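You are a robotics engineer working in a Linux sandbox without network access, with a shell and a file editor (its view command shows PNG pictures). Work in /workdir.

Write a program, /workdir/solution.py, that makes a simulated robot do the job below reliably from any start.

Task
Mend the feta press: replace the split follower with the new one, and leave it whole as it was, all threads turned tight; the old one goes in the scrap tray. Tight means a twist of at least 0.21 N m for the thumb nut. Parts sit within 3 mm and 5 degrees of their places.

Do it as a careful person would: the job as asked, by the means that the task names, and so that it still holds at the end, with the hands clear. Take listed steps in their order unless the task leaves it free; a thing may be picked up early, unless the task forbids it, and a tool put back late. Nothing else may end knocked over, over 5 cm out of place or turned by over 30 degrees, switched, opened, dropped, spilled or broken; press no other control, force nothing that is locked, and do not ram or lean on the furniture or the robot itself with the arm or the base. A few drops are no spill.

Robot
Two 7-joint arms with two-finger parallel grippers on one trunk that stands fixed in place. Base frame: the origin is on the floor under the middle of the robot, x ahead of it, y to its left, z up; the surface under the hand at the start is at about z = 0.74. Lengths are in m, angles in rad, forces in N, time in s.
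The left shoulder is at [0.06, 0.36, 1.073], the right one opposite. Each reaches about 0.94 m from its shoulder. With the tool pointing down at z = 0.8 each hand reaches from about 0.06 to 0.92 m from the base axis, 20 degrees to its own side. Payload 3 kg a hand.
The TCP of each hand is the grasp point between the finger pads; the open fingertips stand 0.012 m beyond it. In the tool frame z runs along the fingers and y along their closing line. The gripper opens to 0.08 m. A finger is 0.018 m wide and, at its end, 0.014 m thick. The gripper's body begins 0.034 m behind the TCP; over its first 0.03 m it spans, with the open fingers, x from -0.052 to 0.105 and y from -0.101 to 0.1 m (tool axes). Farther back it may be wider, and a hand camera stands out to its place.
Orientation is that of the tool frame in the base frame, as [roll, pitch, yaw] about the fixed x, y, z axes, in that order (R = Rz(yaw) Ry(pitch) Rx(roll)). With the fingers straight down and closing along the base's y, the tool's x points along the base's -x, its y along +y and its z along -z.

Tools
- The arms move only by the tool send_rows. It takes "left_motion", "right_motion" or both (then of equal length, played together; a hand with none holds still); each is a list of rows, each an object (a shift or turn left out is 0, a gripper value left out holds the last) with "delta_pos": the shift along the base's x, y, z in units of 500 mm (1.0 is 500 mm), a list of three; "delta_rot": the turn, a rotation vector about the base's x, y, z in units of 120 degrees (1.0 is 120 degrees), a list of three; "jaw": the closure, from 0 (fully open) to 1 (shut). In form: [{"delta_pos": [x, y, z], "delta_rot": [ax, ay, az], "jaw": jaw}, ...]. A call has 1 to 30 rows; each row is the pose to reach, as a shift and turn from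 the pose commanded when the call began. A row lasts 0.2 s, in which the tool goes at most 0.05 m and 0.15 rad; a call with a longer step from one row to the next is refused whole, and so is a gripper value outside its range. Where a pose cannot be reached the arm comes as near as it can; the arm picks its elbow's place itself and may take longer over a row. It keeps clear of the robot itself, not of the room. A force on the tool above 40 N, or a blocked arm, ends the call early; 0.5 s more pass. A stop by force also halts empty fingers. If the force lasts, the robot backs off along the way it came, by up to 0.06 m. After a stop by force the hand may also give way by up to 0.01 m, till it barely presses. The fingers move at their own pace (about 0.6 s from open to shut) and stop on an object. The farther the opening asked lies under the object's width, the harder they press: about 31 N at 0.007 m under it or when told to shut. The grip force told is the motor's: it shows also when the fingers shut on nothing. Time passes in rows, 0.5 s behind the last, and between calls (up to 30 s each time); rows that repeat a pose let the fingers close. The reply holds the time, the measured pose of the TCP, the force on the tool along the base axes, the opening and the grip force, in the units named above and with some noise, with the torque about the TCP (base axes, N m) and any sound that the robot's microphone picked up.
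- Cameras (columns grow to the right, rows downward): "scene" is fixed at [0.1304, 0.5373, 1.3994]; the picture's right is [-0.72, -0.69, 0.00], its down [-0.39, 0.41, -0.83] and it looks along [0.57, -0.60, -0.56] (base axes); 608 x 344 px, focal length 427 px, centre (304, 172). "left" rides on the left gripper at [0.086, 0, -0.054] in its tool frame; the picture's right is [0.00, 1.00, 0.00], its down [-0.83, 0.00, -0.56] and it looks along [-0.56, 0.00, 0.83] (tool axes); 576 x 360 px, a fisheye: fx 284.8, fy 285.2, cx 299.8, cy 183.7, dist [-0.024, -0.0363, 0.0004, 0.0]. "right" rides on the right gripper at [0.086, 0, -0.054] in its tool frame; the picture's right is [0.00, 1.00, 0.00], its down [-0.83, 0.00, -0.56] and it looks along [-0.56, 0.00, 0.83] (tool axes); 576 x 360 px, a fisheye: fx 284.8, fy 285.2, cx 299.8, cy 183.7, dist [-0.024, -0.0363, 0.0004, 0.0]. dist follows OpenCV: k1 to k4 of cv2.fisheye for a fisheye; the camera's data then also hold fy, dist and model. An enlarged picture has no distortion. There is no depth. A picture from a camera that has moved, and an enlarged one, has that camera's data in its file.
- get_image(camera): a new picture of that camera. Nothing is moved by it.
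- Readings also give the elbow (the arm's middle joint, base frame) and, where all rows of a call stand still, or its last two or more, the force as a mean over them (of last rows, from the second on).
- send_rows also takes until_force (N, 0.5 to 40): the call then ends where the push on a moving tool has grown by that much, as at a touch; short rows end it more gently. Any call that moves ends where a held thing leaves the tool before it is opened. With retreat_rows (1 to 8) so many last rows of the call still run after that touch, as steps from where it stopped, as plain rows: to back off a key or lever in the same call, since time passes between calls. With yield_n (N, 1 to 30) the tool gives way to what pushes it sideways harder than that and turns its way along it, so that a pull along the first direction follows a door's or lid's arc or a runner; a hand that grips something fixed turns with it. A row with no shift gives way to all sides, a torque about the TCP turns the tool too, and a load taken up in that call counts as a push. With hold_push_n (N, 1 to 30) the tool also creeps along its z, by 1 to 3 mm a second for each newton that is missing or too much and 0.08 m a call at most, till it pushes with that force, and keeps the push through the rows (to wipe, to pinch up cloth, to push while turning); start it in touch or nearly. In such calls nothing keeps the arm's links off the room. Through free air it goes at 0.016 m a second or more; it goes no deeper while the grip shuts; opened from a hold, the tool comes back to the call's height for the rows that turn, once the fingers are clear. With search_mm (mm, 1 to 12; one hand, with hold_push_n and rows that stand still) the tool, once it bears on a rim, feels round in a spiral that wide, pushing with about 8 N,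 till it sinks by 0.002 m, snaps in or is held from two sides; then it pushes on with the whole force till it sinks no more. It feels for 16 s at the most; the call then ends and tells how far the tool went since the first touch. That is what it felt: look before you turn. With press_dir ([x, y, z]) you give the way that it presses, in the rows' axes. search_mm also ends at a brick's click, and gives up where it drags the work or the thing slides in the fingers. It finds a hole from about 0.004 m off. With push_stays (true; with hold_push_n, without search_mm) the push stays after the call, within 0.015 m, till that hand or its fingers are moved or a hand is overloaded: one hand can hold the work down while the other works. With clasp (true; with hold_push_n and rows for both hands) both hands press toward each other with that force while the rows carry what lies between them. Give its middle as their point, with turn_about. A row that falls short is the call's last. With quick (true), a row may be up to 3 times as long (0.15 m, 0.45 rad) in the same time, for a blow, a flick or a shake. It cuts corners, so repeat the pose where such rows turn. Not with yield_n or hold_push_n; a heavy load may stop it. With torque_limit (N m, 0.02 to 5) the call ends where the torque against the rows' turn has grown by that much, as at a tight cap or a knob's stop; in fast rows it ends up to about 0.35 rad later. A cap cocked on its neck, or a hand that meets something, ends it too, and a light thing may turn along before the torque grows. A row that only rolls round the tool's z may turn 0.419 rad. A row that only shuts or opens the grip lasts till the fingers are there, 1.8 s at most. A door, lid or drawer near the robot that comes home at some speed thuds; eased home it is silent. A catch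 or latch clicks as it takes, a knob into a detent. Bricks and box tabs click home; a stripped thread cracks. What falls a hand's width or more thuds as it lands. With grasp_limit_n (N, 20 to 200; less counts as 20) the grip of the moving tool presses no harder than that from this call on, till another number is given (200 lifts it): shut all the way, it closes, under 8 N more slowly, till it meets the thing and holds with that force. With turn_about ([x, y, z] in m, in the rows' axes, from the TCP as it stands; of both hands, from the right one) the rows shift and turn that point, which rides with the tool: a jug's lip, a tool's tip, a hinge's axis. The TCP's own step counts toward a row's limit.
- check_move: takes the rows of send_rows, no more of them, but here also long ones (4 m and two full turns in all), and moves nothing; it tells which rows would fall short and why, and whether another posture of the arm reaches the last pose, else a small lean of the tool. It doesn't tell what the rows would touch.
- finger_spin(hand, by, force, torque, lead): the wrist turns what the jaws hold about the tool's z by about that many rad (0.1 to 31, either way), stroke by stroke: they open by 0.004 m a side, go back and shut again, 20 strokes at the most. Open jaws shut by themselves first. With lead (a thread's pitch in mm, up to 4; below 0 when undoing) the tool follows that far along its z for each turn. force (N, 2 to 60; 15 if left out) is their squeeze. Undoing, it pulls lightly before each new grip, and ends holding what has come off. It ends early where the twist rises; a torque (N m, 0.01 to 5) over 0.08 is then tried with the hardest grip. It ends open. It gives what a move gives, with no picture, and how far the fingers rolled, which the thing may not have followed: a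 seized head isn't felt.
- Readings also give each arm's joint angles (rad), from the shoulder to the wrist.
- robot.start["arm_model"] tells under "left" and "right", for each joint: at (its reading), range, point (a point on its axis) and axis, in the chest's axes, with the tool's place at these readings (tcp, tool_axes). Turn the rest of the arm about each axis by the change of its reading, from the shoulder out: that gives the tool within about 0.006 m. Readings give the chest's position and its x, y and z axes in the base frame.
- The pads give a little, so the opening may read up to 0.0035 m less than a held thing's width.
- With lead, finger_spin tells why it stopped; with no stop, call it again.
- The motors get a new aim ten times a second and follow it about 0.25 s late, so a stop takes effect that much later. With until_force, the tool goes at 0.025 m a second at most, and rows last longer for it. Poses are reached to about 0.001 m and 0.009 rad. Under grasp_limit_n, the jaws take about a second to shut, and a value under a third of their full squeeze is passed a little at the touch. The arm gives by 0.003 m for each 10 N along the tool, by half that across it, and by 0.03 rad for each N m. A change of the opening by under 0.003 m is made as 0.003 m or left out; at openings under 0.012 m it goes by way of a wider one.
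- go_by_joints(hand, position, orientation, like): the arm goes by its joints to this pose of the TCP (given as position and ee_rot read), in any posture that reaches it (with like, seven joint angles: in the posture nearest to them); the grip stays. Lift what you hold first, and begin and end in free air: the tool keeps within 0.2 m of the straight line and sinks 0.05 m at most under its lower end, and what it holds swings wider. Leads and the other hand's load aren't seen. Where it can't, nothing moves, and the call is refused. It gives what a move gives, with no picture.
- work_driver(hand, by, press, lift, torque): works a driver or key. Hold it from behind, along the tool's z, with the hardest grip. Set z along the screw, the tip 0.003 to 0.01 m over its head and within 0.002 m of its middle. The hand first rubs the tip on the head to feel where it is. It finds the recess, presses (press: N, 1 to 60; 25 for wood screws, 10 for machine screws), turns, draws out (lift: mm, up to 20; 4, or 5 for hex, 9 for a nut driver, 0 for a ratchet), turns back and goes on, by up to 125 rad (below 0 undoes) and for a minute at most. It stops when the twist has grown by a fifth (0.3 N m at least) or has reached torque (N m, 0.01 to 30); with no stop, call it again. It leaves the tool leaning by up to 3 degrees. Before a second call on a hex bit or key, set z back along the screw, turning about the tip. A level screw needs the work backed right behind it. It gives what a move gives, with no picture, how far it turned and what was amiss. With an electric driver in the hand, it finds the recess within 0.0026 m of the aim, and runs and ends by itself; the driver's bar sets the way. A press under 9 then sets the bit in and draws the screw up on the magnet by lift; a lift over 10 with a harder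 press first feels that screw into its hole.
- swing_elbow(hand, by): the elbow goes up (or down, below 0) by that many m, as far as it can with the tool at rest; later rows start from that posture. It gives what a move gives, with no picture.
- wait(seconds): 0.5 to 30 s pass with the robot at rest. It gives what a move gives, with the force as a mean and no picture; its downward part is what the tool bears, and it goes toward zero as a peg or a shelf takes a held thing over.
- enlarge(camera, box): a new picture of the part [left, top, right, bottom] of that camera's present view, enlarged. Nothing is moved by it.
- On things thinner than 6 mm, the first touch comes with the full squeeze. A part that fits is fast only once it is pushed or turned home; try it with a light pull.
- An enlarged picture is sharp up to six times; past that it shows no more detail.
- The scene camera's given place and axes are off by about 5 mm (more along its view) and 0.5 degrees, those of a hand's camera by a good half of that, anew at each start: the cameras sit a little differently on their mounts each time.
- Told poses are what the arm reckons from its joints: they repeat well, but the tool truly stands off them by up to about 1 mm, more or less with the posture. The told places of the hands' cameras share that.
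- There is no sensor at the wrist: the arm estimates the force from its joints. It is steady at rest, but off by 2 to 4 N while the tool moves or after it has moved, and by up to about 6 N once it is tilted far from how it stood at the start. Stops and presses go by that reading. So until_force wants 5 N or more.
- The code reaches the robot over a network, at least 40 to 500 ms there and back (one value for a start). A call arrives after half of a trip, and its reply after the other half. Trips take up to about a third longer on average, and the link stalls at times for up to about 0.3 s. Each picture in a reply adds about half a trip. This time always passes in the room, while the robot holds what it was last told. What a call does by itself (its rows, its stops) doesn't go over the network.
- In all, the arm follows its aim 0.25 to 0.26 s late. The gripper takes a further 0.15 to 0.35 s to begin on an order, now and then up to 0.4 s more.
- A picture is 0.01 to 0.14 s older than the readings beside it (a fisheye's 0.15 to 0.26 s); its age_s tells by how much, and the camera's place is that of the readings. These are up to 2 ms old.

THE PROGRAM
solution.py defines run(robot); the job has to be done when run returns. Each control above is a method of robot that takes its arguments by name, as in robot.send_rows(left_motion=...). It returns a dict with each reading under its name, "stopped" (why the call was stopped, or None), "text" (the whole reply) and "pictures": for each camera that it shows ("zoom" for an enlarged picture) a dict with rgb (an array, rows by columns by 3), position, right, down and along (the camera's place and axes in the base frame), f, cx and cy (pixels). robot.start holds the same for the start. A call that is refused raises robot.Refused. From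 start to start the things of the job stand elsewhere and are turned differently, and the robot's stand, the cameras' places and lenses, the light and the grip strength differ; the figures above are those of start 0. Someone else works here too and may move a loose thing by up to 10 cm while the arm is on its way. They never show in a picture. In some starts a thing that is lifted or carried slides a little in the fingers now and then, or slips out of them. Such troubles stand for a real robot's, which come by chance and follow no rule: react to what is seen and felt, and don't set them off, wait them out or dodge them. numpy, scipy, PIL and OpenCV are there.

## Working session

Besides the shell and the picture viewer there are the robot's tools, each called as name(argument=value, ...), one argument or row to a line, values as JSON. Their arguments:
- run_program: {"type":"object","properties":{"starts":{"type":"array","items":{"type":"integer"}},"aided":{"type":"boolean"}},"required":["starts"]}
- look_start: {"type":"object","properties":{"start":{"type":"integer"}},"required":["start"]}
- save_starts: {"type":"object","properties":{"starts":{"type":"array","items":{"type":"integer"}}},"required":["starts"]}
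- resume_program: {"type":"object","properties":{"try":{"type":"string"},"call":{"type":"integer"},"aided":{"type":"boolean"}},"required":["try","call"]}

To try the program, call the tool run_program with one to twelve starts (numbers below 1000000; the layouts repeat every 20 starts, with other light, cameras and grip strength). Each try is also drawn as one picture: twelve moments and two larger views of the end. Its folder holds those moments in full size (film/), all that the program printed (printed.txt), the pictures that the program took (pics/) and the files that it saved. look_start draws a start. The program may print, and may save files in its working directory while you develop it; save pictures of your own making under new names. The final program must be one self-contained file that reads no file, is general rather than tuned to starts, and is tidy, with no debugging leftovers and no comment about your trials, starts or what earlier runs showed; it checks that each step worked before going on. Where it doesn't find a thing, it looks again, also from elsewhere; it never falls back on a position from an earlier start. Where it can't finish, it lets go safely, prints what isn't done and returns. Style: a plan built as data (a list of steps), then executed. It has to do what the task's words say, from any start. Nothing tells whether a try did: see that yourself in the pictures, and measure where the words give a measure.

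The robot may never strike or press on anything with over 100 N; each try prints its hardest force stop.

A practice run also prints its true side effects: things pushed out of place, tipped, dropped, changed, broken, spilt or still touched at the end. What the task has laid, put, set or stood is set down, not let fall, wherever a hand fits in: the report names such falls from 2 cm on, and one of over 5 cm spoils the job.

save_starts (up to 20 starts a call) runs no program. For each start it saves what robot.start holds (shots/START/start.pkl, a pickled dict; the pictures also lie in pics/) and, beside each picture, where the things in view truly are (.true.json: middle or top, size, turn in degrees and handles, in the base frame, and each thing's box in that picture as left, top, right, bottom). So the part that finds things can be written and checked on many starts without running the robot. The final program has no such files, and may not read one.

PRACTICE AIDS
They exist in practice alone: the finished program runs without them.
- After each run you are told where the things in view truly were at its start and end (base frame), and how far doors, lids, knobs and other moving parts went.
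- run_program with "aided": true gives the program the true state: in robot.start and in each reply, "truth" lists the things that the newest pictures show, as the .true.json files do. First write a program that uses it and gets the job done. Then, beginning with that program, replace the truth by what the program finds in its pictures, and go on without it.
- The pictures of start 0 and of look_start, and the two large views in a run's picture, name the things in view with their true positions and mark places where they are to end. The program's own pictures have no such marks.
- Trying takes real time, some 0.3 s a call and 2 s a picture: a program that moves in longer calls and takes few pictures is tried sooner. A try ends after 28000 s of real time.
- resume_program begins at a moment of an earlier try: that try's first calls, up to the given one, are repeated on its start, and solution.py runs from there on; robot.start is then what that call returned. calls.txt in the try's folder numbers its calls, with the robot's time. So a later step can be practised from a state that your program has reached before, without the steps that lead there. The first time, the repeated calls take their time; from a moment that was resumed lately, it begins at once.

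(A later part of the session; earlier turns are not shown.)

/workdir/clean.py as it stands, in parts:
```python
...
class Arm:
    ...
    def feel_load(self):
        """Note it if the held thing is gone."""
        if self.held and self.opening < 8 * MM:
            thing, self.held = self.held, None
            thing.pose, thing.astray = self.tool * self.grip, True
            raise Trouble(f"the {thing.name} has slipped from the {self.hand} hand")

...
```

```bash
cd /workdir && cat dev.py chaos.py fake.py t20.py
```

```text
# ================= development hooks
import pickle as _pk, time as _tm, traceback as _tb
_L=None; _N=[0]; _J=[None]; _TR=[None]
def _log(*a):
    global _L
    if _L is None: _L=open('log.txt','w')
    j=_J[0]; t=max(x.reply['time'] for x in j.arms.values()) if j else 0
    print('%6.1f'%t,*a,file=_L,flush=True)
def _r(v,k=1000,d=1): return np.round(np.asarray(v)*k,d).tolist()
def _draw(view,shape,pose,screens,name,text):
    im=view.picture['rgb'][:,:,::-1].copy()
    if pose is not None:
        for u in view.project(shape.outline(pose,view.eye,screens)[0]): cv2.circle(im,tuple(np.clip(u*16,-1e6,1e6).astype(int).tolist()),18,(0,0,255),-1,cv2.LINE_AA,4)
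    cv2.putText(im,text,(4,im.shape[0]-8),0,0.8,(0,255,0),2); cv2.imwrite(name+'.jpg',im,[1,80])
class _Rob:
    def __init__(s,r): s.r=r; s.start=r.start; s.Refused=r.Refused; s.n=0
    def __getattr__(s,k):
        def f(**kw):
            s.n+=1; o=getattr(s.r,k)(**kw)
            if o.get('truth'): _TR[0]=o['truth']
            h=[l for l in o['text'].split('\n') if 'heard' in l]
            if h: _log('   HEARD',h)
            return o
        return f
_init=Job.__init__
def _ji(s,robot): _init(s,_Rob(robot)); _J[0]=s
Job.__init__=_ji
_send=Arm.send
def _s(s,steps,opening=None,**kw):
    st=_send(s,steps,opening,**kw); t=s.tool
    _log('  #%d'%s.robot.n,s.hand[0],'n%d'%len(steps),'' if opening is None else 'o%.0f'%(opening*1000),_r(t.p),'y%.2f'%s.yaw,'e',_r(t.p-s.aim.p),'F',s.read('force').tolist(),'Tz',s.read('wrist_torque')[2],'w%.1f'%(s.opening*1000),'j7 %.2f'%s.read('joint angles')[6],('STOP '+st[:150]) if st else '')
    return st
Arm.send=_s
_ref=View.refine; _last=[]
def _rf(v,shape,pose,freedom,slack,screens=(),axes=np.eye(3)):
    f=_ref(v,shape,pose,freedom,slack,screens,axes); _last.append((v,shape,f,screens)); return f
View.refine=_rf
_lc=Arm.look_closely; _lk=Arm.look; _V=[None]
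def _lc2(s,*a): _V[0]=_lc(s,*a); return _V[0]
def _lk2(s): _V[0]=_lk(s); _V.append(_V[0]); return _V[0]
Arm.look_closely=_lc2; Arm.look=_lk2
_NAMES={'nut':'thumb nut','spacer':'nylon spacer','hoop':'cheese hoop','press':'press base','board':'press board'}
def _truth(thing,p):
    if not _TR[0]: return ''
    n=_NAMES.get(thing.name.split()[-1],thing.name); c=[t for t in _TR[0] if t['name']==n and 'centre' in t]
    if not c: return ''
    t=min(c,key=lambda t:gap(t['centre'],p)); return 'TRUE d%s tilt %s'%(_r(p-np.array(t['centre'])),t['tilt'])
def _dump(name,view,arm,thing,sc,**kw):
    _pk.dump(dict(pic=view.picture,mount=arm.mount,tool=(arm.tool.p,arm.tool.R),opening=arm.opening,thing=thing.name,truth=_TR[0],
        things={t.name:(t.pose.p,t.pose.R,t.seated) for t in [sc.board,sc.base,sc.tray,sc.hoop,*sc.studs.values(),*sc.parts.values()] if t.pose is not None},**kw),open(name+'.pkl','wb'))
_me=Scene.measure
def _m(s,arm,thing,guesses,*a,**k):
    _last.clear(); r=_me(s,arm,thing,guesses,*a,**k); _N[0]+=1; name='%03d_%s_%s'%(_N[0],arm.hand[0],thing.name.replace(' ','_'))
    if not _last:
        _log(' GAUGE',name,'nothing')
        if _V[0] is not None: _draw(_V[0],None,None,(),name+'_X','none')
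        return r
    v,sh,f,scr=max(_last,key=lambda x:x[2].score())
    _log(' GAUGE',name,'OK' if r else 'FAIL','%.2f/%.2f w%.2f'%(f.support,f.all_round,v.warmth(sh,f.pose)),_r(f.pose.p),'d',_r(f.pose.p-guesses[0].p),'yaw %.1f tilt %.1f'%(np.degrees(f.pose.yaw),np.degrees(f.pose.tilt)),
         ('grip %s'%_r(arm.tool.inverse()(f.pose.p))) if arm.held is thing else '',_truth(thing,f.pose(thing.kind.height/2*UP)))
    _draw(v,sh,f.pose,scr,name+('' if r else '_X'),'%.2f'%f.support)
    if f.support<0.6: _dump(name,v,arm,thing,s,guess=(guesses[0].p,guesses[0].R))
    return r
Scene.measure=_m
_se=Scene.seek
def _sk(s,arm,thing,centre,*a,**k):
    _N[0]+=1; name='%03d_%s_seek_%s'%(_N[0],arm.hand[0],thing.name.replace(' ','_')); t0=_tm.process_time()
    r=_se(s,arm,thing,centre,*a,**k); v=_V.pop()
    _log(' SEEK',name,r,_r(thing.pose.p) if r else '','cpu %.1f'%(_tm.process_time()-t0))
    _draw(v,s.shape_of(thing),thing.pose if r else None,(),name,str(r)); _dump(name,v,arm,thing,s,centre=centre)
    return r
Scene.seek=_sk
_ca=Arm.calibrate
def _c(s,*a): r=_ca(s,*a); _log(' MOUNT',s.hand,_r(s.mount),_r(r)); return r
Arm.calibrate=_c
_wr=Job.wring
def _w(s,arm):
    r=_wr(s,arm); g=arm.robot.get_image(camera=arm.hand).get('truth') if r else None
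    _log(' WRING %.2f'%r,[(t['centre'],t['yaw']) for t in (g or []) if t['name'] in('thumb nut','press base')])
    if r: print('wring %.2f'%r)
    return r
Job.wring=_w
_sy=Arm.steady
def _y(s,n): r=_sy(s,n); _log('   steady',n,'%.2f'%r); return r
Arm.steady=_y
_at=attempt
def attempt(robot,action,*a):
    _log('STEP',action.__name__,*a[1:])
    def act(*b):
        try: return action(*b)
        except Exception as e: _log('TROUBLE',repr(e)[:300], '' if isinstance(e,Trouble) else _tb.format_exc()); raise
    return _at(robot,act,*a)
_un=Arm.unwind
def _u(s,t): _un(s,t); _log(' UNWIND',_r(s.tool.p),s.read('joint angles').tolist())
Arm.unwind=_u


# ================= staged random drops (aided runs only), to practise the recovery
_RNG=[None]; _DUE=[None]; _SEEN=set(); _STEP=[None]
_ODDS={'crossbar':.6,'new follower':.6,'split follower':.5}
_pk0=Job.pick
def _pick(s,arm,thing):
    key=(_STEP[0],thing.name); _DUE[0]=None
    if _RNG[0] is not None and key not in _SEEN and _STEP[0] and thing.name in _STEP[0]:
        _SEEN.add(key)
        if _RNG[0].random()<_ODDS.get(thing.name,.22): _DUE[0]=_RNG[0].uniform(.02,.36)
    _pk0(s,arm,thing)
Job.pick=_pick
_send1=Arm.send
def _s2(s,steps,opening=None,**kw):
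    if s.held and _DUE[0] is not None and steps:
        last=np.zeros(3)
        for i,(p,_) in enumerate(steps):
            d=np.linalg.norm(p-last)
            if d>=_DUE[0]:
                k=_DUE[0]/d; _DUE[0]=None; thing=s.held
                if kw.get('until_force'): break
                _send1(s,steps[:i]+[(last+k*(p-last),steps[i][1])],opening,**kw)
                _log('DROP',thing.name,_r(s.tool.p)); print('DROP',thing.name,_r(s.tool.p,d=0))
                s.held=None; _send1(s,[],s.opening+0.008); s.pause(); s.held=thing
                _send1(s,[],0.0)
                return _send1(s,[(q-(last+k*(p-last)),r-steps[i][1]) for q,r in steps[i:]])
            _DUE[0]-=d; last=p
    return _send1(s,steps,opening,**kw)
Arm.send=_s2
_co=carry_out
def carry_out(robot,job,action,arguments):
    _STEP[0]=(action.__name__,*arguments); return _co(robot,job,action,arguments)
_run=run
def run(robot):
    if robot.start.get('truth'):
        _RNG[0]=np.random.default_rng(int(robot.start['pictures']['scene']['rgb'].sum()))
        PLAN[13:17]=[(n,Job.put_on,n) for n in ('right nut','left nut')]
    _run(robot)
"kinematic stand-in to catch logic errors"
import sys,pickle,numpy as np,time
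import clean as S
from clean import *
st=pickle.load(open('shots/0/start.pkl','rb'))
_sd=Job.set_down; View.warmth=lambda *a:0.0
def trial(bx,by,px,py,yaw,slip=None):
    base=Pose(np.array([px,py,.749]),turn(yaw))
    W={'board':Pose(np.array([bx,by,.74])),'press':base,'scrap tray':Pose(np.array([bx+.04,by+.26,.749]))}
    sc=Scene(); sc.board.pose=W['board']; sc.base.pose=base; sc.tray.pose=W['scrap tray']
    for t in [sc.hoop,*sc.studs.values(),*sc.parts.values()]: W[t.name]=base*Pose(t.seat)
    W['new follower']=Pose(np.array([bx,by-.2,.749]))
    slip=list(slip or [])
    class R:
        Refused=type('R',(Exception,),{}); start=st; t=0; calls=0; pics=0
        tool={h:Pose(np.array(st[h+'_position']),Rotation.from_euler('xyz',st[h+'_ee_rot']).as_matrix()) for h in SIDES}
        j7={'left':.27,'right':.3}; w={'left':.08,'right':.08}; held={'left':None,'right':None}; tz=0; fz=0
        def rep(s,stop=None):
            o={'stopped':stop,'time':s.t}
            for h in SIDES: o.update({h+'_position':s.tool[h].p.copy(),h+'_ee_rot':Rotation.from_matrix(s.tool[h].R).as_euler('xyz'),h+'_grip_width':s.w[h],h+'_joint angles':[0]*6+[s.j7[h]],h+'_wrist_torque':[0,0,s.tz],h+'_force':[0,0,s.fz]})
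            return o
        def wait(s,seconds): s.t+=seconds; return s.rep()
        def send_rows(s,until_force=None,torque_limit=None,grasp_limit_n=None,**kw):
            (k,rows),=kw.items(); h=k[:-7]; T0=s.tool[h]; assert 1<=len(rows)<=30,len(rows); s.t+=.8; s.calls+=1
            for r in rows:
                s.t+=.2
                if 'jaw' in r:
                    n=s.held[h]
                    if n and W[n].tilt>.1:
                        t=sc.parts[n]; a=W[n].R[:,2]; tip=0 if W[n].tilt<.74 else np.pi/2 if W[n].tilt<1.97 else np.pi
                        print('  let go at tilt %.0f -> %.0f'%(np.degrees(W[n].tilt),np.degrees(tip)))
                        W[n]=t.kind.resting(at_height(W[n].p,sc.floor(W[n].p,t)),turn(np.arctan2(a[1],a[0]))@spin([0,tip,0]))
                    s.t+=.5; s.w[h]=.08*(1-r['jaw']); s.held[h]=None; s.tz=0
                    if r['jaw']==1:
                        for n,t in sc.parts.items():
                            if np.linalg.norm(W[n](t.kind.grip*UP)-s.tool[h].p)<(.004 if W[n].tilt<.1 and s.tool[h].tilt>3 else .016): s.held[h]=n; s.g=s.tool[h].inverse()*W[n]; s.w[h]=t.kind.height if abs(s.g.R[1,2])>.7 else t.kind.width
                T=Pose(T0.p+np.array(r.get('delta_pos',[0,0,0]))*.5,spin(np.array(r.get('delta_rot',[0,0,0]))*np.radians(120))@T0.R)
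                d=rotvec(T.R@s.tool[h].R.T); dp=T.p-s.tool[h].p
                assert np.linalg.norm(dp)<=.05 and np.linalg.norm(d)<=(.419 if np.hypot(*dp[:2])<1e-4 else .15),(dp,d)
                assert gap(T.p,[.06,.36*SIDES[h]])<.79,(h,T.p)
                assert T(hand_points(s.w[h]))[:,2].min()>.7365,('table',T(hand_points(s.w[h]))[:,2].min())
                n=s.held[h]
                if n:
                    P=T*s.g; t=sc.parts[n]; seat=(base*Pose(t.seat)).p; s.fz=0
                    if t.kind is NUT and gap(P.p,seat)<.003 and abs(d[2])>.02 and P.p[2]<seat[2]+.012:
                        z=W[n].p[2]+d[2]*PITCH/2/np.pi; W[n]=Pose(at_height(seat,np.clip(z,seat[2],seat[2]+.007))); s.g=T.inverse()*W[n]
                        if z<seat[2]:
                            s.tz=.5; s.w[h]+=.0005
                            if torque_limit: return s.rep('torque')
                    elif t.kind is NUT and gap(P.p,seat)<.003 and W[n].p[2]<seat[2]+.00699: s.fz=-10*(P.p[2]>W[n].p[2]+.002)
                    else:
                        fl=seat[2]+.007*(t.kind is NUT) if gap(P.p,seat)<.003 else sc.floor(P.p,t) if P.p[2]<.8 else 0
                        low=P.p[2]-t.kind.shape.depth(P.R)
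                        if low<fl-.0015 and dp[2]<0: s.tool[h]=T.shifted((fl-low)*UP); W[n]=s.tool[h]*s.g; return s.rep('force')
                        W[n]=P
                        if slip and slip[0][0]==n and P.p[2]>.93 and np.hypot(*dp[:2])>.01:
                            _,off,a,tip=slip.pop(0); p=base([*off,0]); W[n]=t.kind.resting(at_height(p,sc.floor(p,t)),turn(a)@spin([0,tip,0])); s.held[h]=None; s.w[h]=0; s.tool[h]=T; return s.rep('left')
                s.j7[h]+=d[2]*SIDES[h]; assert -3.6<s.j7[h]<2.05,s.j7
                s.tool[h]=T
            return s.rep()
    rob=R()
    def measure(s,arm,thing,guesses,*a,**k):
        rob.t+=.5; rob.pics+=1; s.screens(arm,thing)
        cam=arm.tool*arm.camera
        return (View({**arm.lens,'position':cam.p,**dict(zip(('right','down','along'),cam.R.T))},arm.mount),Fit(W[thing.name],.9,.9)) if min(np.linalg.norm(W[thing.name].p-g.p) for g in guesses)<.02 else None
    def seek(s,arm,thing,*a,**k): s.put(thing,W[thing.name]); return True
    Scene.measure=measure; Scene.seek=seek
    def sd2(s,arm,place):
        print(arm.hand[0],arm.held.name[:9],np.round(place.p[:2],2).tolist(),'y%.1f l%.1f>y%.1f'%(arm.yaw,np.pi-arm.aim.tilt,s.best_yaw(arm,place)),end='; '); _sd(s,arm,place)
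    Job.set_down=sd2; t0=time.time()
    run(rob); print('t',round(rob.t),'calls',rob.calls,'pics',rob.pics,'cpu %.0f'%(time.time()-t0),[float(np.round(np.linalg.norm(W[n].p-(base*Pose(t.seat)).p)*1000,1)) for n,t in sc.parts.items()])
if __name__=='__main__':
    trial(.648,-.005,.638,-.045,-.17); trial(.571,.09,.6,.16,.2,[('left nut',(-.1,.15),1,np.pi),('right spacer',(-.15,-.1),.3,np.pi/2)])
    trial(.584,-.148,.575,-.124,.3,[('left nut',(-.05,.075),1,0),('right nut',(-.085,0),0,0),('crossbar',(-.2,0),1,0),('new follower',(-.15,-.2),2,np.pi/2)])
    trial(.677,-.02,.69,.03,-.4,[('left nut',(0.0,.13),1,np.pi),('right nut',(.09,-.06),2,np.pi/2)]); trial(.59,.069,.55,.136,-.4)
import pickle,glob,sys,time,numpy as np
from clean import *
class A: pass
def load(f):
    d=pickle.load(open(f,'rb')); sc=Scene()
    al={t.name:t for t in [sc.board,sc.base,sc.tray,sc.hoop,*sc.studs.values(),*sc.parts.values()]}
    for n,(p,R,s) in d['things'].items(): al[n].pose=Pose(p,R); al[n].seated=s
    a=A(); a.held=None; a.opening=d['opening']; a.tool=Pose(*d['tool']); v=View(d['pic'],d['mount']); a.look=lambda:v
    th=al[d['thing']]; th.astray=True; th.seated=False
    return d,sc,a,v,th
if __name__=='__main__':
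  for s,first,cnt in [(103,86,7),(104,84,4),(105,97,3),(106,92,4),(107,94,4),(108,119,4),(109,98,7)]:
    if str(s) not in sys.argv[1:]: continue
    for f in [f for f in sorted(glob.glob(f'runs/016_start{s}/*seek*.pkl')) if int(f.split('/')[-1][:3])>=first][:cnt]:
        d,sc,a,v,th=load(f); sc.identify=lambda *x:False; t0=time.time()
        T=[t for t in d['truth'] if t['name']==d['thing']]; c=np.array(T[0]['centre']) if T else np.zeros(3)
        sc.seek(a,th,d['centre'],0.13,th.pose.yaw); F=sorted(sc.fits,key=Fit.score,reverse=True); mid=lambda f:f.pose(th.kind.height/2*UP)
        good=[f for f in F if np.linalg.norm(mid(f)-c)<.012]; bad=[f for f in F if np.linalg.norm(mid(f)-c)>=.012]
        sh=lambda f:'%.2f/%.2f w%.2f d%s t%.0f'%(f.support,f.all_round,v.warmth(th.kind.shape,f.pose),np.round((mid(f)-c)*1000).astype(int),np.degrees(f.pose.tilt))
        print(s,f.split('/')[-1][:3],'off %.2f'%np.abs(c-d['centre'])[:2].max(),'GOOD',sh(good[0]) if good else '-','BAD',sh(bad[0]) if bad else '-','cpu %.0f'%(time.time()-t0),flush=True)
```

```bash
cd /workdir && for d in runs/0*; do if ! grep -q DROP $d/printed.txt 2>/dev/null; then n=$(grep -c slipped $d/printed.txt 2>/dev/null); echo "$d $(grep -h 'slipped' $d/printed.txt | sed 's/Trouble: the //; s/ has slipped from the/:/' | tr '\n' ';')"; fi; done; ls runs/016_start103 | head -20
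```

```text
runs/002_start0 
runs/003_start0 
runs/004_start0 
runs/005_start0 
runs/006_start0 
runs/007_start1 
runs/008_start12 
runs/008_start15 
runs/008_start18 
runs/008_start2 
runs/009_start1 
runs/009_start12 
runs/009_start15 
runs/009_start18 
runs/009_start2 
runs/009_start3 
runs/010_start12 
runs/010_start15 
runs/010_start18 
runs/010_start2 
runs/010_start4 
runs/010_start5 
runs/010_start6 
runs/010_start7 
runs/011_start1 
runs/011_start12 
runs/011_start15 
runs/011_start2 
runs/012_start0 left nut: left hand;
runs/012_start1 left nut: left hand;right nut: left hand;
runs/012_start10 
runs/012_start11 
runs/012_start13 
runs/012_start14 
runs/012_start16 
runs/012_start17 left nut: left hand;
runs/012_start19 
runs/012_start3 left nut: left hand;
runs/012_start8 
runs/012_start9 
runs/013_start0 left nut: left hand;right nut: right hand;
runs/013_start1 left nut: left hand;right nut: left hand;right spacer: left hand;left spacer: left hand;
runs/013_start10 
runs/013_start17 left nut: left hand;
runs/013_start19 
runs/013_start3 left nut: left hand;
runs/013_start8 
runs/013_start9 
runs/014_start22 
runs/014_start24 
runs/014_start25 
runs/014_start26 crossbar: left hand;crossbar: left hand;
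runs/014_start27 
runs/014_start32 left nut: left hand;
runs/014_start33 right spacer: left hand;
runs/014_start35 
runs/014_start38 
runs/014_start40 split follower: left hand;
runs/014_start41 left nut: left hand;
runs/014_start43 
runs/015_start41 
001_l_seek_board.jpg
001_l_seek_board.pkl
002_l_board.jpg
003_l_seek_press.jpg
003_l_seek_press.pkl
004_l_press.jpg
005_l_seek_scrap_tray.jpg
005_l_seek_scrap_tray.pkl
006_l_scrap_tray.jpg
007_r_seek_new_follower.jpg
007_r_seek_new_follower.pkl
008_r_new_follower.jpg
009_r_right_nut.jpg
010_r_right_nut.jpg
011_r_right_nut.jpg
012_r_right_nut.jpg
013_r_right_nut.jpg
014_r_right_nut.jpg
015_r_right_nut.jpg
016_r_press.jpg
```

```bash
cd /workdir && for d in runs/01[0-5]*; do grep -B3 -h 'slipped' $d/log.txt | cut -c1-200 | sed "s|^|$(basename $d) |"; done | head -80
```

```text
012_start0  220.1   #118 l n4  [456.9, 92.5, 1000.8] y0.54 e [0.1, 0.1, 0.8] F [4.8, 0.8, -2.1] Tz -0.02 w60.3 j7 -0.41 
012_start0  223.9   #119 l n15  [456.9, 92.0, 1000.1] y-2.60 e [0.1, -0.4, 0.1] F [-0.3, -0.5, -0.4] Tz -0.13 w60.3 j7 -2.04 
012_start0  228.6   #120 l n20  [456.9, 92.3, 1000.5] y0.00 e [0.1, -0.1, 0.5] F [0.1, 1.2, -1.8] Tz -0.1 w60.3 j7 0.54 
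012_start0  230.3 TROUBLE Trouble('the left nut has slipped from the left hand') 
012_start1  224.4   #113 l n2  [545.4, 214.5, 945.1] y0.00 e [0.4, 0.3, 0.1] F [1.7, -0.3, -1.5] Tz -0.03 w29.3 j7 0.31 
012_start1  224.4    HEARD ['heard: thud']
012_start1  225.9   #114 l n0 o60 [545.4, 214.5, 945.2] y0.00 e [0.4, 0.3, 0.2] F [2.0, -0.6, -0.8] Tz -0.04 w60.2 j7 0.31 
012_start1  227.5 TROUBLE Trouble('the left nut has slipped from the left hand') 
012_start1 --
012_start1  406.9   #212 l n4  [331.6, 31.9, 1055.5] y0.55 e [-0.3, 0.7, 0.7] F [-0.6, 1.6, -6.1] Tz -0.1 w60.2 j7 -1.04 
012_start1  411.1   #213 l n17  [332.2, 31.1, 1055.2] y-2.60 e [0.3, -0.1, 0.4] F [1.0, 1.0, -0.1] Tz -0.05 w60.2 j7 -2.02 
012_start1  416.0   #214 l n20  [331.9, 31.6, 1055.1] y0.00 e [0.0, 0.4, 0.3] F [0.6, -0.5, -0.4] Tz 0.1 w60.2 j7 0.27 
012_start1  417.8 TROUBLE Trouble('the right nut has slipped from the left hand') 
012_start17  209.1   #122 l n2  [635.5, 151.4, 945.6] y0.00 e [-0.0, 0.5, 0.6] F [0.1, 0.9, 1.1] Tz 0.1 w31.3 j7 0.44 
012_start17  209.1    HEARD ['heard: thud']
012_start17  210.4   #123 l n0 o60 [635.5, 151.4, 945.7] y0.00 e [-0.0, 0.5, 0.7] F [0.0, 0.7, 1.8] Tz 0.09 w60.3 j7 0.44 
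012_start17  211.8 TROUBLE Trouble('the left nut has slipped from the left hand') 
012_start3  212.0   #116 l n2  [622.5, 114.0, 956.9] y0.00 e [0.3, 0.0, -0.1] F [-0.9, -3.3, 0.1] Tz -0.09 w29.3 j7 0.50 
012_start3  212.0    HEARD ['heard: thud']
012_start3  213.7   #117 l n0 o60 [622.6, 114.1, 956.9] y0.00 e [0.4, 0.1, -0.1] F [-0.9, -3.4, 0.8] Tz -0.1 w60.1 j7 0.50 
012_start3  215.2 TROUBLE Trouble('the left nut has slipped from the left hand') 
013_start0  238.8   #141 l n4  [460.1, 93.4, 1000.5] y0.54 e [-0.0, 0.2, 0.5] F [3.6, 2.3, -3.2] Tz -0.2 w60.6 j7 -0.42 
013_start0  242.5   #142 l n15  [460.1, 92.9, 1000.0] y-2.60 e [-0.0, -0.3, 0.0] F [1.1, 0.5, -0.2] Tz 0.01 w60.6 j7 -2.04 
013_start0  247.2   #143 l n20  [460.2, 93.1, 1000.1] y0.00 e [0.1, -0.1, 0.1] F [1.3, -0.8, -1.3] Tz -0.12 w60.6 j7 0.54 
013_start0  248.9 TROUBLE Trouble('the left nut has slipped from the left hand') 
013_start0 --
013_start0  447.2   #257 r n4  [518.2, -144.1, 1056.7] y2.60 e [-0.7, -0.4, -0.3] F [-1.3, -0.1, -2.1] Tz -0.16 w60.3 j7 -0.94 
013_start0  449.9   #258 r n10  [518.7, -143.6, 1057.1] y2.60 e [-0.2, 0.1, 0.1] F [-1.1, -0.3, 0.9] Tz 0.24 w60.3 j7 -2.21 
013_start0  454.6   #259 r n20  [518.9, -144.1, 1057.2] y0.00 e [0.0, -0.4, 0.2] F [0.0, -0.9, -1.1] Tz 0.09 w60.3 j7 0.37 
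013_start0  456.3 TROUBLE Trouble('the right nut has slipped from the right hand') 
013_start1  243.3   #132 l n2  [544.7, 213.8, 945.5] y0.00 e [-0.4, -0.5, 0.5] F [1.2, 0.1, -1.4] Tz 0.06 w29.3 j7 0.32 
013_start1  243.3    HEARD ['heard: thud']
013_start1  244.7   #133 l n0 o60 [544.6, 213.8, 945.6] y0.00 e [-0.5, -0.5, 0.6] F [0.9, 0.2, -0.8] Tz 0.06 w60.2 j7 0.32 
013_start1  246.5 TROUBLE Trouble('the left nut has slipped from the left hand') 
013_start1 --
013_start1  455.3   #248 l n4  [333.2, 30.6, 1031.4] y0.54 e [-0.1, 0.2, -1.0] F [0.1, 1.7, -5.9] Tz 0.16 w60.2 j7 -0.48 
013_start1  459.5   #249 l n17  [333.4, 30.3, 1032.4] y-2.60 e [0.1, -0.1, 0.0] F [0.0, -0.6, -1.2] Tz 0.11 w60.2 j7 -1.11 
013_start1  464.3   #250 l n20  [332.8, 30.6, 1031.9] y0.00 e [-0.5, 0.2, -0.5] F [0.4, -0.2, -0.5] Tz 0.02 w60.2 j7 1.17 
013_start1  466.1 TROUBLE Trouble('the right nut has slipped from the left hand') 
013_start1 --
013_start1  608.2   #318 l n2  [557.3, 60.1, 944.2] y0.00 e [-0.2, -0.4, -0.8] F [1.8, -1.1, -1.5] Tz 0.02 w21.4 j7 1.05 
013_start1  608.2    HEARD ['heard: thud']
013_start1  609.6   #319 l n0 o60 [557.4, 60.2, 944.3] y0.00 e [-0.1, -0.3, -0.7] F [1.5, -1.3, -1.6] Tz 0.02 w60.2 j7 1.05 
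013_start1  611.4 TROUBLE Trouble('the right spacer has slipped from the left hand') 
013_start1 --
013_start1 1041.5   #496 l n4  [449.7, 183.3, 1057.2] y-2.60 e [-0.0, 0.2, 0.2] F [-0.7, -0.6, -3.9] Tz 0.14 w60.2 j7 -0.98 
013_start1 1044.1   #497 l n9  [449.7, 183.0, 1057.0] y-2.60 e [-0.0, -0.1, 0.0] F [-0.1, -0.8, -0.1] Tz 0.14 w60.2 j7 -1.61 
013_start1 1048.9   #498 l n20  [449.6, 183.1, 1056.9] y0.00 e [-0.1, -0.0, -0.1] F [0.3, -1.2, -1.5] Tz 0.05 w60.2 j7 0.69 
013_start1 1050.2 TROUBLE Trouble('the left spacer has slipped from the left hand') 
013_start17  208.3   #134 l n2  [634.7, 146.7, 945.0] y0.00 e [-0.5, -0.5, 0.0] F [-0.3, 0.7, 1.7] Tz 0.11 w29.4 j7 0.45 
013_start17  208.3    HEARD ['heard: thud']
013_start17  209.5   #135 l n0 o60 [634.8, 146.7, 945.1] y0.00 e [-0.4, -0.5, 0.1] F [-0.3, 0.7, 2.3] Tz 0.12 w60.3 j7 0.45 
013_start17  211.0 TROUBLE Trouble('the left nut has slipped from the left hand') 
013_start3  215.2   #126 l n2  [622.0, 113.6, 957.5] y0.00 e [-0.1, -0.6, 0.5] F [-0.6, -2.9, -1.0] Tz -0.22 w29.3 j7 0.51 
013_start3  215.2    HEARD ['heard: thud']
013_start3  216.9   #127 l n0 o60 [622.1, 113.6, 957.5] y0.00 e [-0.0, -0.6, 0.5] F [-0.5, -3.1, -0.4] Tz -0.22 w60.1 j7 0.51 
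013_start3  218.4 TROUBLE Trouble('the left nut has slipped from the left hand') 
014_start26  539.8   #355 l n2  [330.7, 31.0, 755.8] y-1.53 e [-0.3, 0.7, -0.3] F [-0.2, 0.9, 1.3] Tz -0.09 w52.0 j7 -0.03 
014_start26  540.8   #356 l n2  [331.2, 30.1, 756.0] y-1.53 e [0.2, -0.2, -0.1] F [-0.6, -0.1, 0.6] Tz -0.1 w52.0 j7 -0.03 
014_start26  542.1   #357 l n0 o0 [331.2, 30.1, 756.2] y-1.53 e [0.2, -0.2, 0.1] F [-0.8, -0.9, 0.5] Tz -0.16 w31.1 j7 -0.03 
014_start26  543.5 TROUBLE Trouble('the crossbar has slipped from the left hand') 
014_start26 --
014_start26  583.6   #374 l n3  [332.0, 30.5, 771.0] y-1.53 e [-0.5, 0.4, -0.3] F [-0.9, 0.9, -0.6] Tz -0.15 w31.1 j7 -0.01 
014_start26  583.6  GAUGE 099_l_crossbar OK 0.92/0.70 w0.25 [332.5, 30.4, 753.6] d [0.4, 0.1, -0.6] yaw 2.6 tilt 0.7 grip [-0.1, 0.5, 17.4] 
014_start26  583.6    HEARD ['heard: thud']
014_start26  585.6 TROUBLE Trouble('the crossbar has slipped from the left hand') 
014_start32  220.3  GAUGE 039_l_left_nut OK 0.71/0.57 w0.28 [594.4, 231.9, 930.3] d [-0.3, -1.2, 0.4] yaw 7.2 tilt 0.4 grip [-0.4, 1.1, 13.3] 
014_start32  222.5   #118 l n2  [594.5, 233.1, 957.0] y-3.01 e [-0.4, -0.4, -0.0] F [1.0, 0.8, -1.1] Tz -0.05 w31.4 j7 -2.66 
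014_start32  222.5    HEARD ['heard: thud']
014_start32  228.1 TROUBLE Trouble('the left nut has slipped from the left hand') 
014_start33  403.7  GAUGE 059_l_right_spacer OK 0.72/0.30 w0.06 [578.9, 56.3, 930.7] d [-1.4, 1.0, -0.2] yaw 1.2 tilt 0.3 grip [1.4, 0.9, 15.7] 
014_start33  405.4   #240 l n2  [580.5, 55.9, 958.7] y0.00 e [-0.5, -0.3, -0.3] F [0.1, 0.0, 1.8] Tz -0.05 w21.0 j7 0.83 
014_start33  405.4    HEARD ['heard: thud']
014_start33  407.0 TROUBLE Trouble('the right spacer has slipped from the left hand') 
014_start40  448.7  GAUGE 077_l_split_follower OK 0.62/0.37 w0.14 [636.8, -40.5, 769.0] d [-1.0, 0.6, 0.0] yaw -9.8 tilt 0.0  
014_start40  449.9   #295 l n2  [637.1, -41.0, 847.0] y-1.00 e [0.3, -0.5, 0.0] F [0.2, -0.8, -0.1] Tz 0.15 w49.9 j7 -0.14 
014_start40  451.1   #296 l n0 o0 [637.1, -41.0, 846.9] y-1.00 e [0.3, -0.5, -0.1] F [-0.1, -0.7, 0.0] Tz 0.16 w29.3 j7 -0.14 
014_start40  453.2 TROUBLE Trouble('the split follower has slipped from the left hand') 
014_start41  235.3  GAUGE 041_l_left_nut OK 0.68/0.54 w0.27 [548.4, 210.8, 930.4] d [-0.7, -0.7, 0.6] yaw 1.1 tilt 0.6 grip [-0.0, 0.7, 14.9] 
014_start41  237.5   #125 l n2  [548.6, 211.4, 957.1] y-3.09 e [-0.3, -0.4, 0.1] F [2.1, -1.4, -0.2] Tz -0.08 w31.2 j7 -2.76 
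```

```bash
cd /workdir && for d in runs/01[2-5]*; do grep -B4 -h 'HEARD' $d/log.txt | cut -c1-110 | sed "s|^|$(basename $d) |"; done | head -120
```

```text
012_start0  209.2   #113 l n2  [650.0, 34.0, 957.2] y3.04 e [0.7, -0.2, 0.2] F [1.3, -2.3, -2.5] Tz -0.16 w31.2 j7 -2.49 
012_start0  211.3   #114 l n7  [457.1, 92.7, 999.9] y-2.60 e [0.3, 0.3, -0.1] F [1.6, 0.7, -0.7] Tz 0.08 w31.2 j7 -2.12 
012_start0  215.8   #115 l n15  [456.9, 91.8, 1000.5] y0.54 e [0.1, -0.6, 0.5] F [3.1, 0.9, -3.1] Tz 0.03 w31.2 j7 -0.41 
012_start0  217.3   #116 l n4  [456.8, 92.2, 900.1] y0.54 e [0.0, -0.2, 0.1] F [3.4, 0.2, -4.2] Tz -0.09 w31.2 j7 -0.25 
012_start0  217.3    HEARD ['heard: thud']
012_start1  216.1 DROP left nut (-0.004, 0.079, 0.945, 0, 0)
012_start1  217.8   #111 l n2  [549.3, 210.8, 957.4] y-3.06 e [-0.0, 0.2, 0.4] F [0.9, -1.1, -2.4] Tz 0.02 w29.3 j7 -2.73
012_start1  223.3   #112 l n23  [545.2, 214.1, 956.9] y0.00 e [0.2, -0.1, -0.1] F [0.9, -0.6, -1.5] Tz 0.22 w29.3 j7 0.30
012_start1  224.4   #113 l n2  [545.4, 214.5, 945.1] y0.00 e [0.4, 0.3, 0.1] F [1.7, -0.3, -1.5] Tz -0.03 w29.3 j7 0.31 
012_start1  224.4    HEARD ['heard: thud']
012_start17  202.2   #119 l n2  [630.1, 152.6, 957.0] y3.11 e [-0.1, 0.5, -0.0] F [0.7, 0.2, 0.4] Tz 0.0 w31.3 j7 -2.58 
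012_start17  207.2   #120 l n22  [635.4, 151.1, 957.8] y-0.14 e [0.1, 0.1, 0.8] F [-0.9, 0.8, -0.1] Tz -0.06 w31.3 j7 0.29
012_start17  208.1   #121 l n2  [635.4, 151.5, 957.5] y0.00 e [-0.1, 0.6, 0.5] F [0.4, 0.0, 0.1] Tz -0.08 w31.3 j7 0.42 
012_start17  209.1   #122 l n2  [635.5, 151.4, 945.6] y0.00 e [-0.0, 0.5, 0.6] F [0.1, 0.9, 1.1] Tz 0.1 w31.3 j7 0.44 
012_start17  209.1    HEARD ['heard: thud']
012_start3  204.3 DROP left nut (-0.04, 0.06, 0.957, 0, 0)
012_start3  205.8   #114 l n2  [664.9, 122.0, 957.3] y3.10 e [0.2, -0.2, 0.3] F [0.0, -1.7, -1.8] Tz -0.11 w29.3 j7 -2.50
012_start3  210.9   #115 l n22  [624.0, 114.5, 957.5] y-0.14 e [-0.0, 0.2, 0.5] F [-0.7, -4.1, -1.2] Tz -0.1 w29.3 j7 0.3
012_start3  212.0   #116 l n2  [622.5, 114.0, 956.9] y0.00 e [0.3, 0.0, -0.1] F [-0.9, -3.3, 0.1] Tz -0.09 w29.3 j7 0.50 
012_start3  212.0    HEARD ['heard: thud']
013_start0  227.9   #136 l n2  [651.2, 35.0, 957.4] y3.03 e [0.3, -0.1, 0.4] F [0.9, -0.4, -1.8] Tz -0.04 w31.5 j7 -2.49 
013_start0  230.0   #137 l n7  [460.0, 93.1, 999.8] y-2.60 e [-0.1, -0.1, -0.2] F [0.6, -1.9, -1.6] Tz 0.04 w31.5 j7 -2.1
013_start0  234.5   #138 l n15  [460.4, 92.0, 1000.7] y0.54 e [0.3, -1.2, 0.7] F [3.0, 2.4, -2.7] Tz -0.28 w31.5 j7 -0.41
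013_start0  236.0   #139 l n4  [459.8, 93.2, 900.4] y0.54 e [-0.3, 0.0, 0.4] F [3.0, 3.1, -3.2] Tz -0.25 w31.5 j7 -0.26 
013_start0  236.0    HEARD ['heard: thud']
013_start0 --
013_start0  435.1   #252 r n2  [625.1, -115.4, 957.5] y-0.30 e [-0.5, -0.3, 0.5] F [0.6, 0.0, 0.3] Tz -0.04 w30.3 j7 0.83
013_start0  440.4   #253 r n22  [518.3, -144.0, 1000.0] y2.60 e [-0.6, -0.3, 0.0] F [-0.3, 0.0, -1.0] Tz -0.02 w30.3 j7 -
013_start0  443.1   #254 r n10  [518.7, -143.7, 1000.5] y2.60 e [-0.2, -0.0, 0.5] F [-1.2, 0.6, -1.3] Tz -0.26 w30.3 j7 -
013_start0  444.4   #255 r n3  [517.8, -143.9, 957.1] y2.60 e [-1.1, -0.2, 0.1] F [1.5, 0.7, -2.7] Tz -0.32 w30.3 j7 -0.6
013_start0  444.4    HEARD ['heard: thud']
013_start1  235.6   #129 l n2  [548.9, 211.1, 957.5] y-3.08 e [-0.0, -0.5, 0.5] F [2.0, -0.3, -2.1] Tz 0.09 w29.3 j7 -2.7
013_start1  240.9   #130 l n22  [544.5, 213.5, 957.7] y-0.13 e [-0.7, -0.6, 0.7] F [1.9, -0.3, -1.2] Tz 0.17 w29.3 j7 0.1
013_start1  242.1   #131 l n2  [544.4, 213.8, 957.9] y0.00 e [-0.7, -0.5, 0.9] F [1.2, 0.2, -1.6] Tz 0.14 w29.3 j7 0.31 
013_start1  243.3   #132 l n2  [544.7, 213.8, 945.5] y0.00 e [-0.4, -0.5, 0.5] F [1.2, 0.1, -1.4] Tz 0.06 w29.3 j7 0.32 
013_start1  243.3    HEARD ['heard: thud']
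013_start1 --
013_start1  444.1   #243 l n2  [551.6, 60.0, 956.5] y2.80 e [-0.2, -0.1, -0.5] F [0.4, 0.3, -0.8] Tz 0.16 w29.3 j7 -2.43 
013_start1  446.5   #244 l n8  [333.8, 30.7, 999.9] y-2.60 e [0.7, 0.2, -0.1] F [0.0, 0.3, -3.4] Tz 0.18 w29.3 j7 -1.31 
013_start1  450.7   #245 l n17  [333.3, 30.7, 1000.0] y0.54 e [0.2, 0.2, 0.0] F [0.7, 2.8, -5.8] Tz 0.07 w29.3 j7 -0.42 
013_start1  452.1   #246 l n4  [333.3, 30.4, 932.4] y0.54 e [0.0, 0.0, 0.0] F [-0.5, 1.5, -6.9] Tz 0.0 w29.3 j7 -0.37 STO
013_start1  452.1    HEARD ['heard: thud']
013_start1 --
013_start1  606.4   #316 l n3  [554.5, 59.8, 945.4] y0.00 e [-0.0, -0.3, -0.6] F [1.9, -0.7, -1.5] Tz -0.01 w21.4 j7 1.05
013_start1  606.4  GAUGE 082_l_right_spacer OK 0.83/0.53 [552.7, 59.6, 929.8] d [-0.9, -0.3, 0.4] yaw 1.3 tilt 0.1 grip [
013_start1  606.4 DROP right spacer (0.005, -0.075, 0.945, 0, 0)
013_start1  608.2   #318 l n2  [557.3, 60.1, 944.2] y0.00 e [-0.2, -0.4, -0.8] F [1.8, -1.1, -1.5] Tz 0.02 w21.4 j7 1.05 
013_start1  608.2    HEARD ['heard: thud']
013_start1 --
013_start1 1029.7   #491 l n2  [549.1, 209.8, 959.2] y0.00 e [0.1, 0.6, 0.2] F [0.6, -0.7, -1.9] Tz -0.03 w21.1 j7 0.08 
013_start1 1034.5   #492 l n20  [449.9, 183.1, 999.9] y-2.60 e [0.2, -0.0, -0.1] F [-0.1, 0.0, -1.6] Tz 0.06 w21.1 j7 -1.
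013_start1 1037.1   #493 l n9  [449.5, 182.7, 1000.6] y-2.60 e [-0.2, -0.4, 0.6] F [-1.3, -0.9, -3.9] Tz 0.15 w21.1 j7 -0
013_start1 1038.5   #494 l n3  [449.8, 183.2, 957.2] y-2.60 e [0.1, 0.1, 0.2] F [0.3, -1.2, -5.0] Tz 0.28 w21.1 j7 -0.71 
013_start1 1038.5    HEARD ['heard: thud']
013_start17  201.3   #131 l n2  [628.7, 150.7, 957.2] y-3.14 e [-0.2, -0.5, 0.2] F [-0.5, 0.6, 0.8] Tz -0.13 w29.4 j7 -2.5
013_start17  206.4   #132 l n22  [635.0, 146.9, 957.2] y-0.14 e [0.1, -0.4, 0.2] F [0.3, 0.4, 0.1] Tz 0.1 w29.4 j7 0.31 
013_start17  207.4   #133 l n2  [634.9, 146.9, 957.2] y0.00 e [-0.3, -0.3, 0.2] F [0.0, 0.3, 0.4] Tz 0.04 w29.4 j7 0.44 
013_start17  208.3   #134 l n2  [634.7, 146.7, 945.0] y0.00 e [-0.5, -0.5, 0.0] F [-0.3, 0.7, 1.7] Tz 0.11 w29.4 j7 0.45 
013_start17  208.3    HEARD ['heard: thud']
013_start3  207.4 DROP left nut (-0.04, 0.06, 0.957, 0, 0)
013_start3  209.0   #124 l n2  [664.6, 122.6, 957.5] y3.12 e [0.2, -0.2, 0.5] F [-1.7, -3.2, -1.9] Tz -0.31 w29.3 j7 -2.4
013_start3  214.1   #125 l n22  [623.8, 114.0, 957.2] y-0.14 e [-0.1, -0.6, 0.2] F [-0.6, -2.1, 0.1] Tz -0.23 w29.3 j7 0.
013_start3  215.2   #126 l n2  [622.0, 113.6, 957.5] y0.00 e [-0.1, -0.6, 0.5] F [-0.6, -2.9, -1.0] Tz -0.22 w29.3 j7 0.5
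013_start3  215.2    HEARD ['heard: thud']
014_start26  580.7   #372 l n2  [332.7, 30.5, 756.4] y-1.53 e [0.2, 0.4, 0.1] F [-1.5, 1.1, 1.1] Tz -0.07 w52.0 j7 0.04 
014_start26  582.4   #373 l n0 o0 [332.7, 30.5, 756.2] y-1.53 e [0.2, 0.4, -0.1] F [-1.6, 1.2, 0.9] Tz -0.05 w31.1 j7 0.04
014_start26  583.6   #374 l n3  [332.0, 30.5, 771.0] y-1.53 e [-0.5, 0.4, -0.3] F [-0.9, 0.9, -0.6] Tz -0.15 w31.1 j7 -0.0
014_start26  583.6  GAUGE 099_l_crossbar OK 0.92/0.70 w0.25 [332.5, 30.4, 753.6] d [0.4, 0.1, -0.6] yaw 2.6 tilt 0.7 grip 
014_start26  583.6    HEARD ['heard: thud']
014_start32  218.9   #115 l n3  [594.8, 233.2, 928.5] y-3.01 e [-0.1, -0.3, -0.1] F [1.1, 1.5, 0.3] Tz -0.08 w31.4 j7 -2.6
014_start32  220.3   #116 l n3  [594.7, 233.1, 943.6] y-3.01 e [-0.2, -0.4, -0.0] F [-0.6, 1.1, -1.6] Tz 0.03 w31.4 j7 -2.
014_start32  220.3  GAUGE 039_l_left_nut OK 0.71/0.57 w0.28 [594.4, 231.9, 930.3] d [-0.3, -1.2, 0.4] yaw 7.2 tilt 0.4 gri
014_start32  222.5   #118 l n2  [594.5, 233.1, 957.0] y-3.01 e [-0.4, -0.4, -0.0] F [1.0, 0.8, -1.1] Tz -0.05 w31.4 j7 -2.
014_start32  222.5    HEARD ['heard: thud']
014_start33  402.3   #237 l n8  [580.8, 55.8, 930.4] y0.00 e [-0.2, -0.4, -0.6] F [1.6, -1.7, -0.3] Tz -0.24 w21.0 j7 0.86
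014_start33  403.7   #238 l n3  [580.4, 55.3, 946.4] y0.00 e [-0.6, -0.9, 0.4] F [-0.3, 0.6, 0.0] Tz -0.26 w21.0 j7 0.85 
014_start33  403.7  GAUGE 059_l_right_spacer OK 0.72/0.30 w0.06 [578.9, 56.3, 930.7] d [-1.4, 1.0, -0.2] yaw 1.2 tilt 0.3 
014_start33  405.4   #240 l n2  [580.5, 55.9, 958.7] y0.00 e [-0.5, -0.3, -0.3] F [0.1, 0.0, 1.8] Tz -0.05 w21.0 j7 0.83 
014_start33  405.4    HEARD ['heard: thud']
014_start41  233.9   #122 l n3  [548.6, 211.9, 930.8] y-3.09 e [-0.3, 0.1, 0.4] F [1.5, 1.1, -0.3] Tz -0.01 w31.2 j7 -2.70
014_start41  235.3   #123 l n3  [548.4, 211.6, 945.3] y-3.09 e [-0.5, -0.2, -0.1] F [2.5, -0.5, -0.7] Tz -0.04 w31.2 j7 -2
014_start41  235.3  GAUGE 041_l_left_nut OK 0.68/0.54 w0.27 [548.4, 210.8, 930.4] d [-0.7, -0.7, 0.6] yaw 1.1 tilt 0.6 gri
014_start41  237.5   #125 l n2  [548.6, 211.4, 957.1] y-3.09 e [-0.3, -0.4, 0.1] F [2.1, -1.4, -0.2] Tz -0.08 w31.2 j7 -2.
014_start41  237.5    HEARD ['heard: thud']
```

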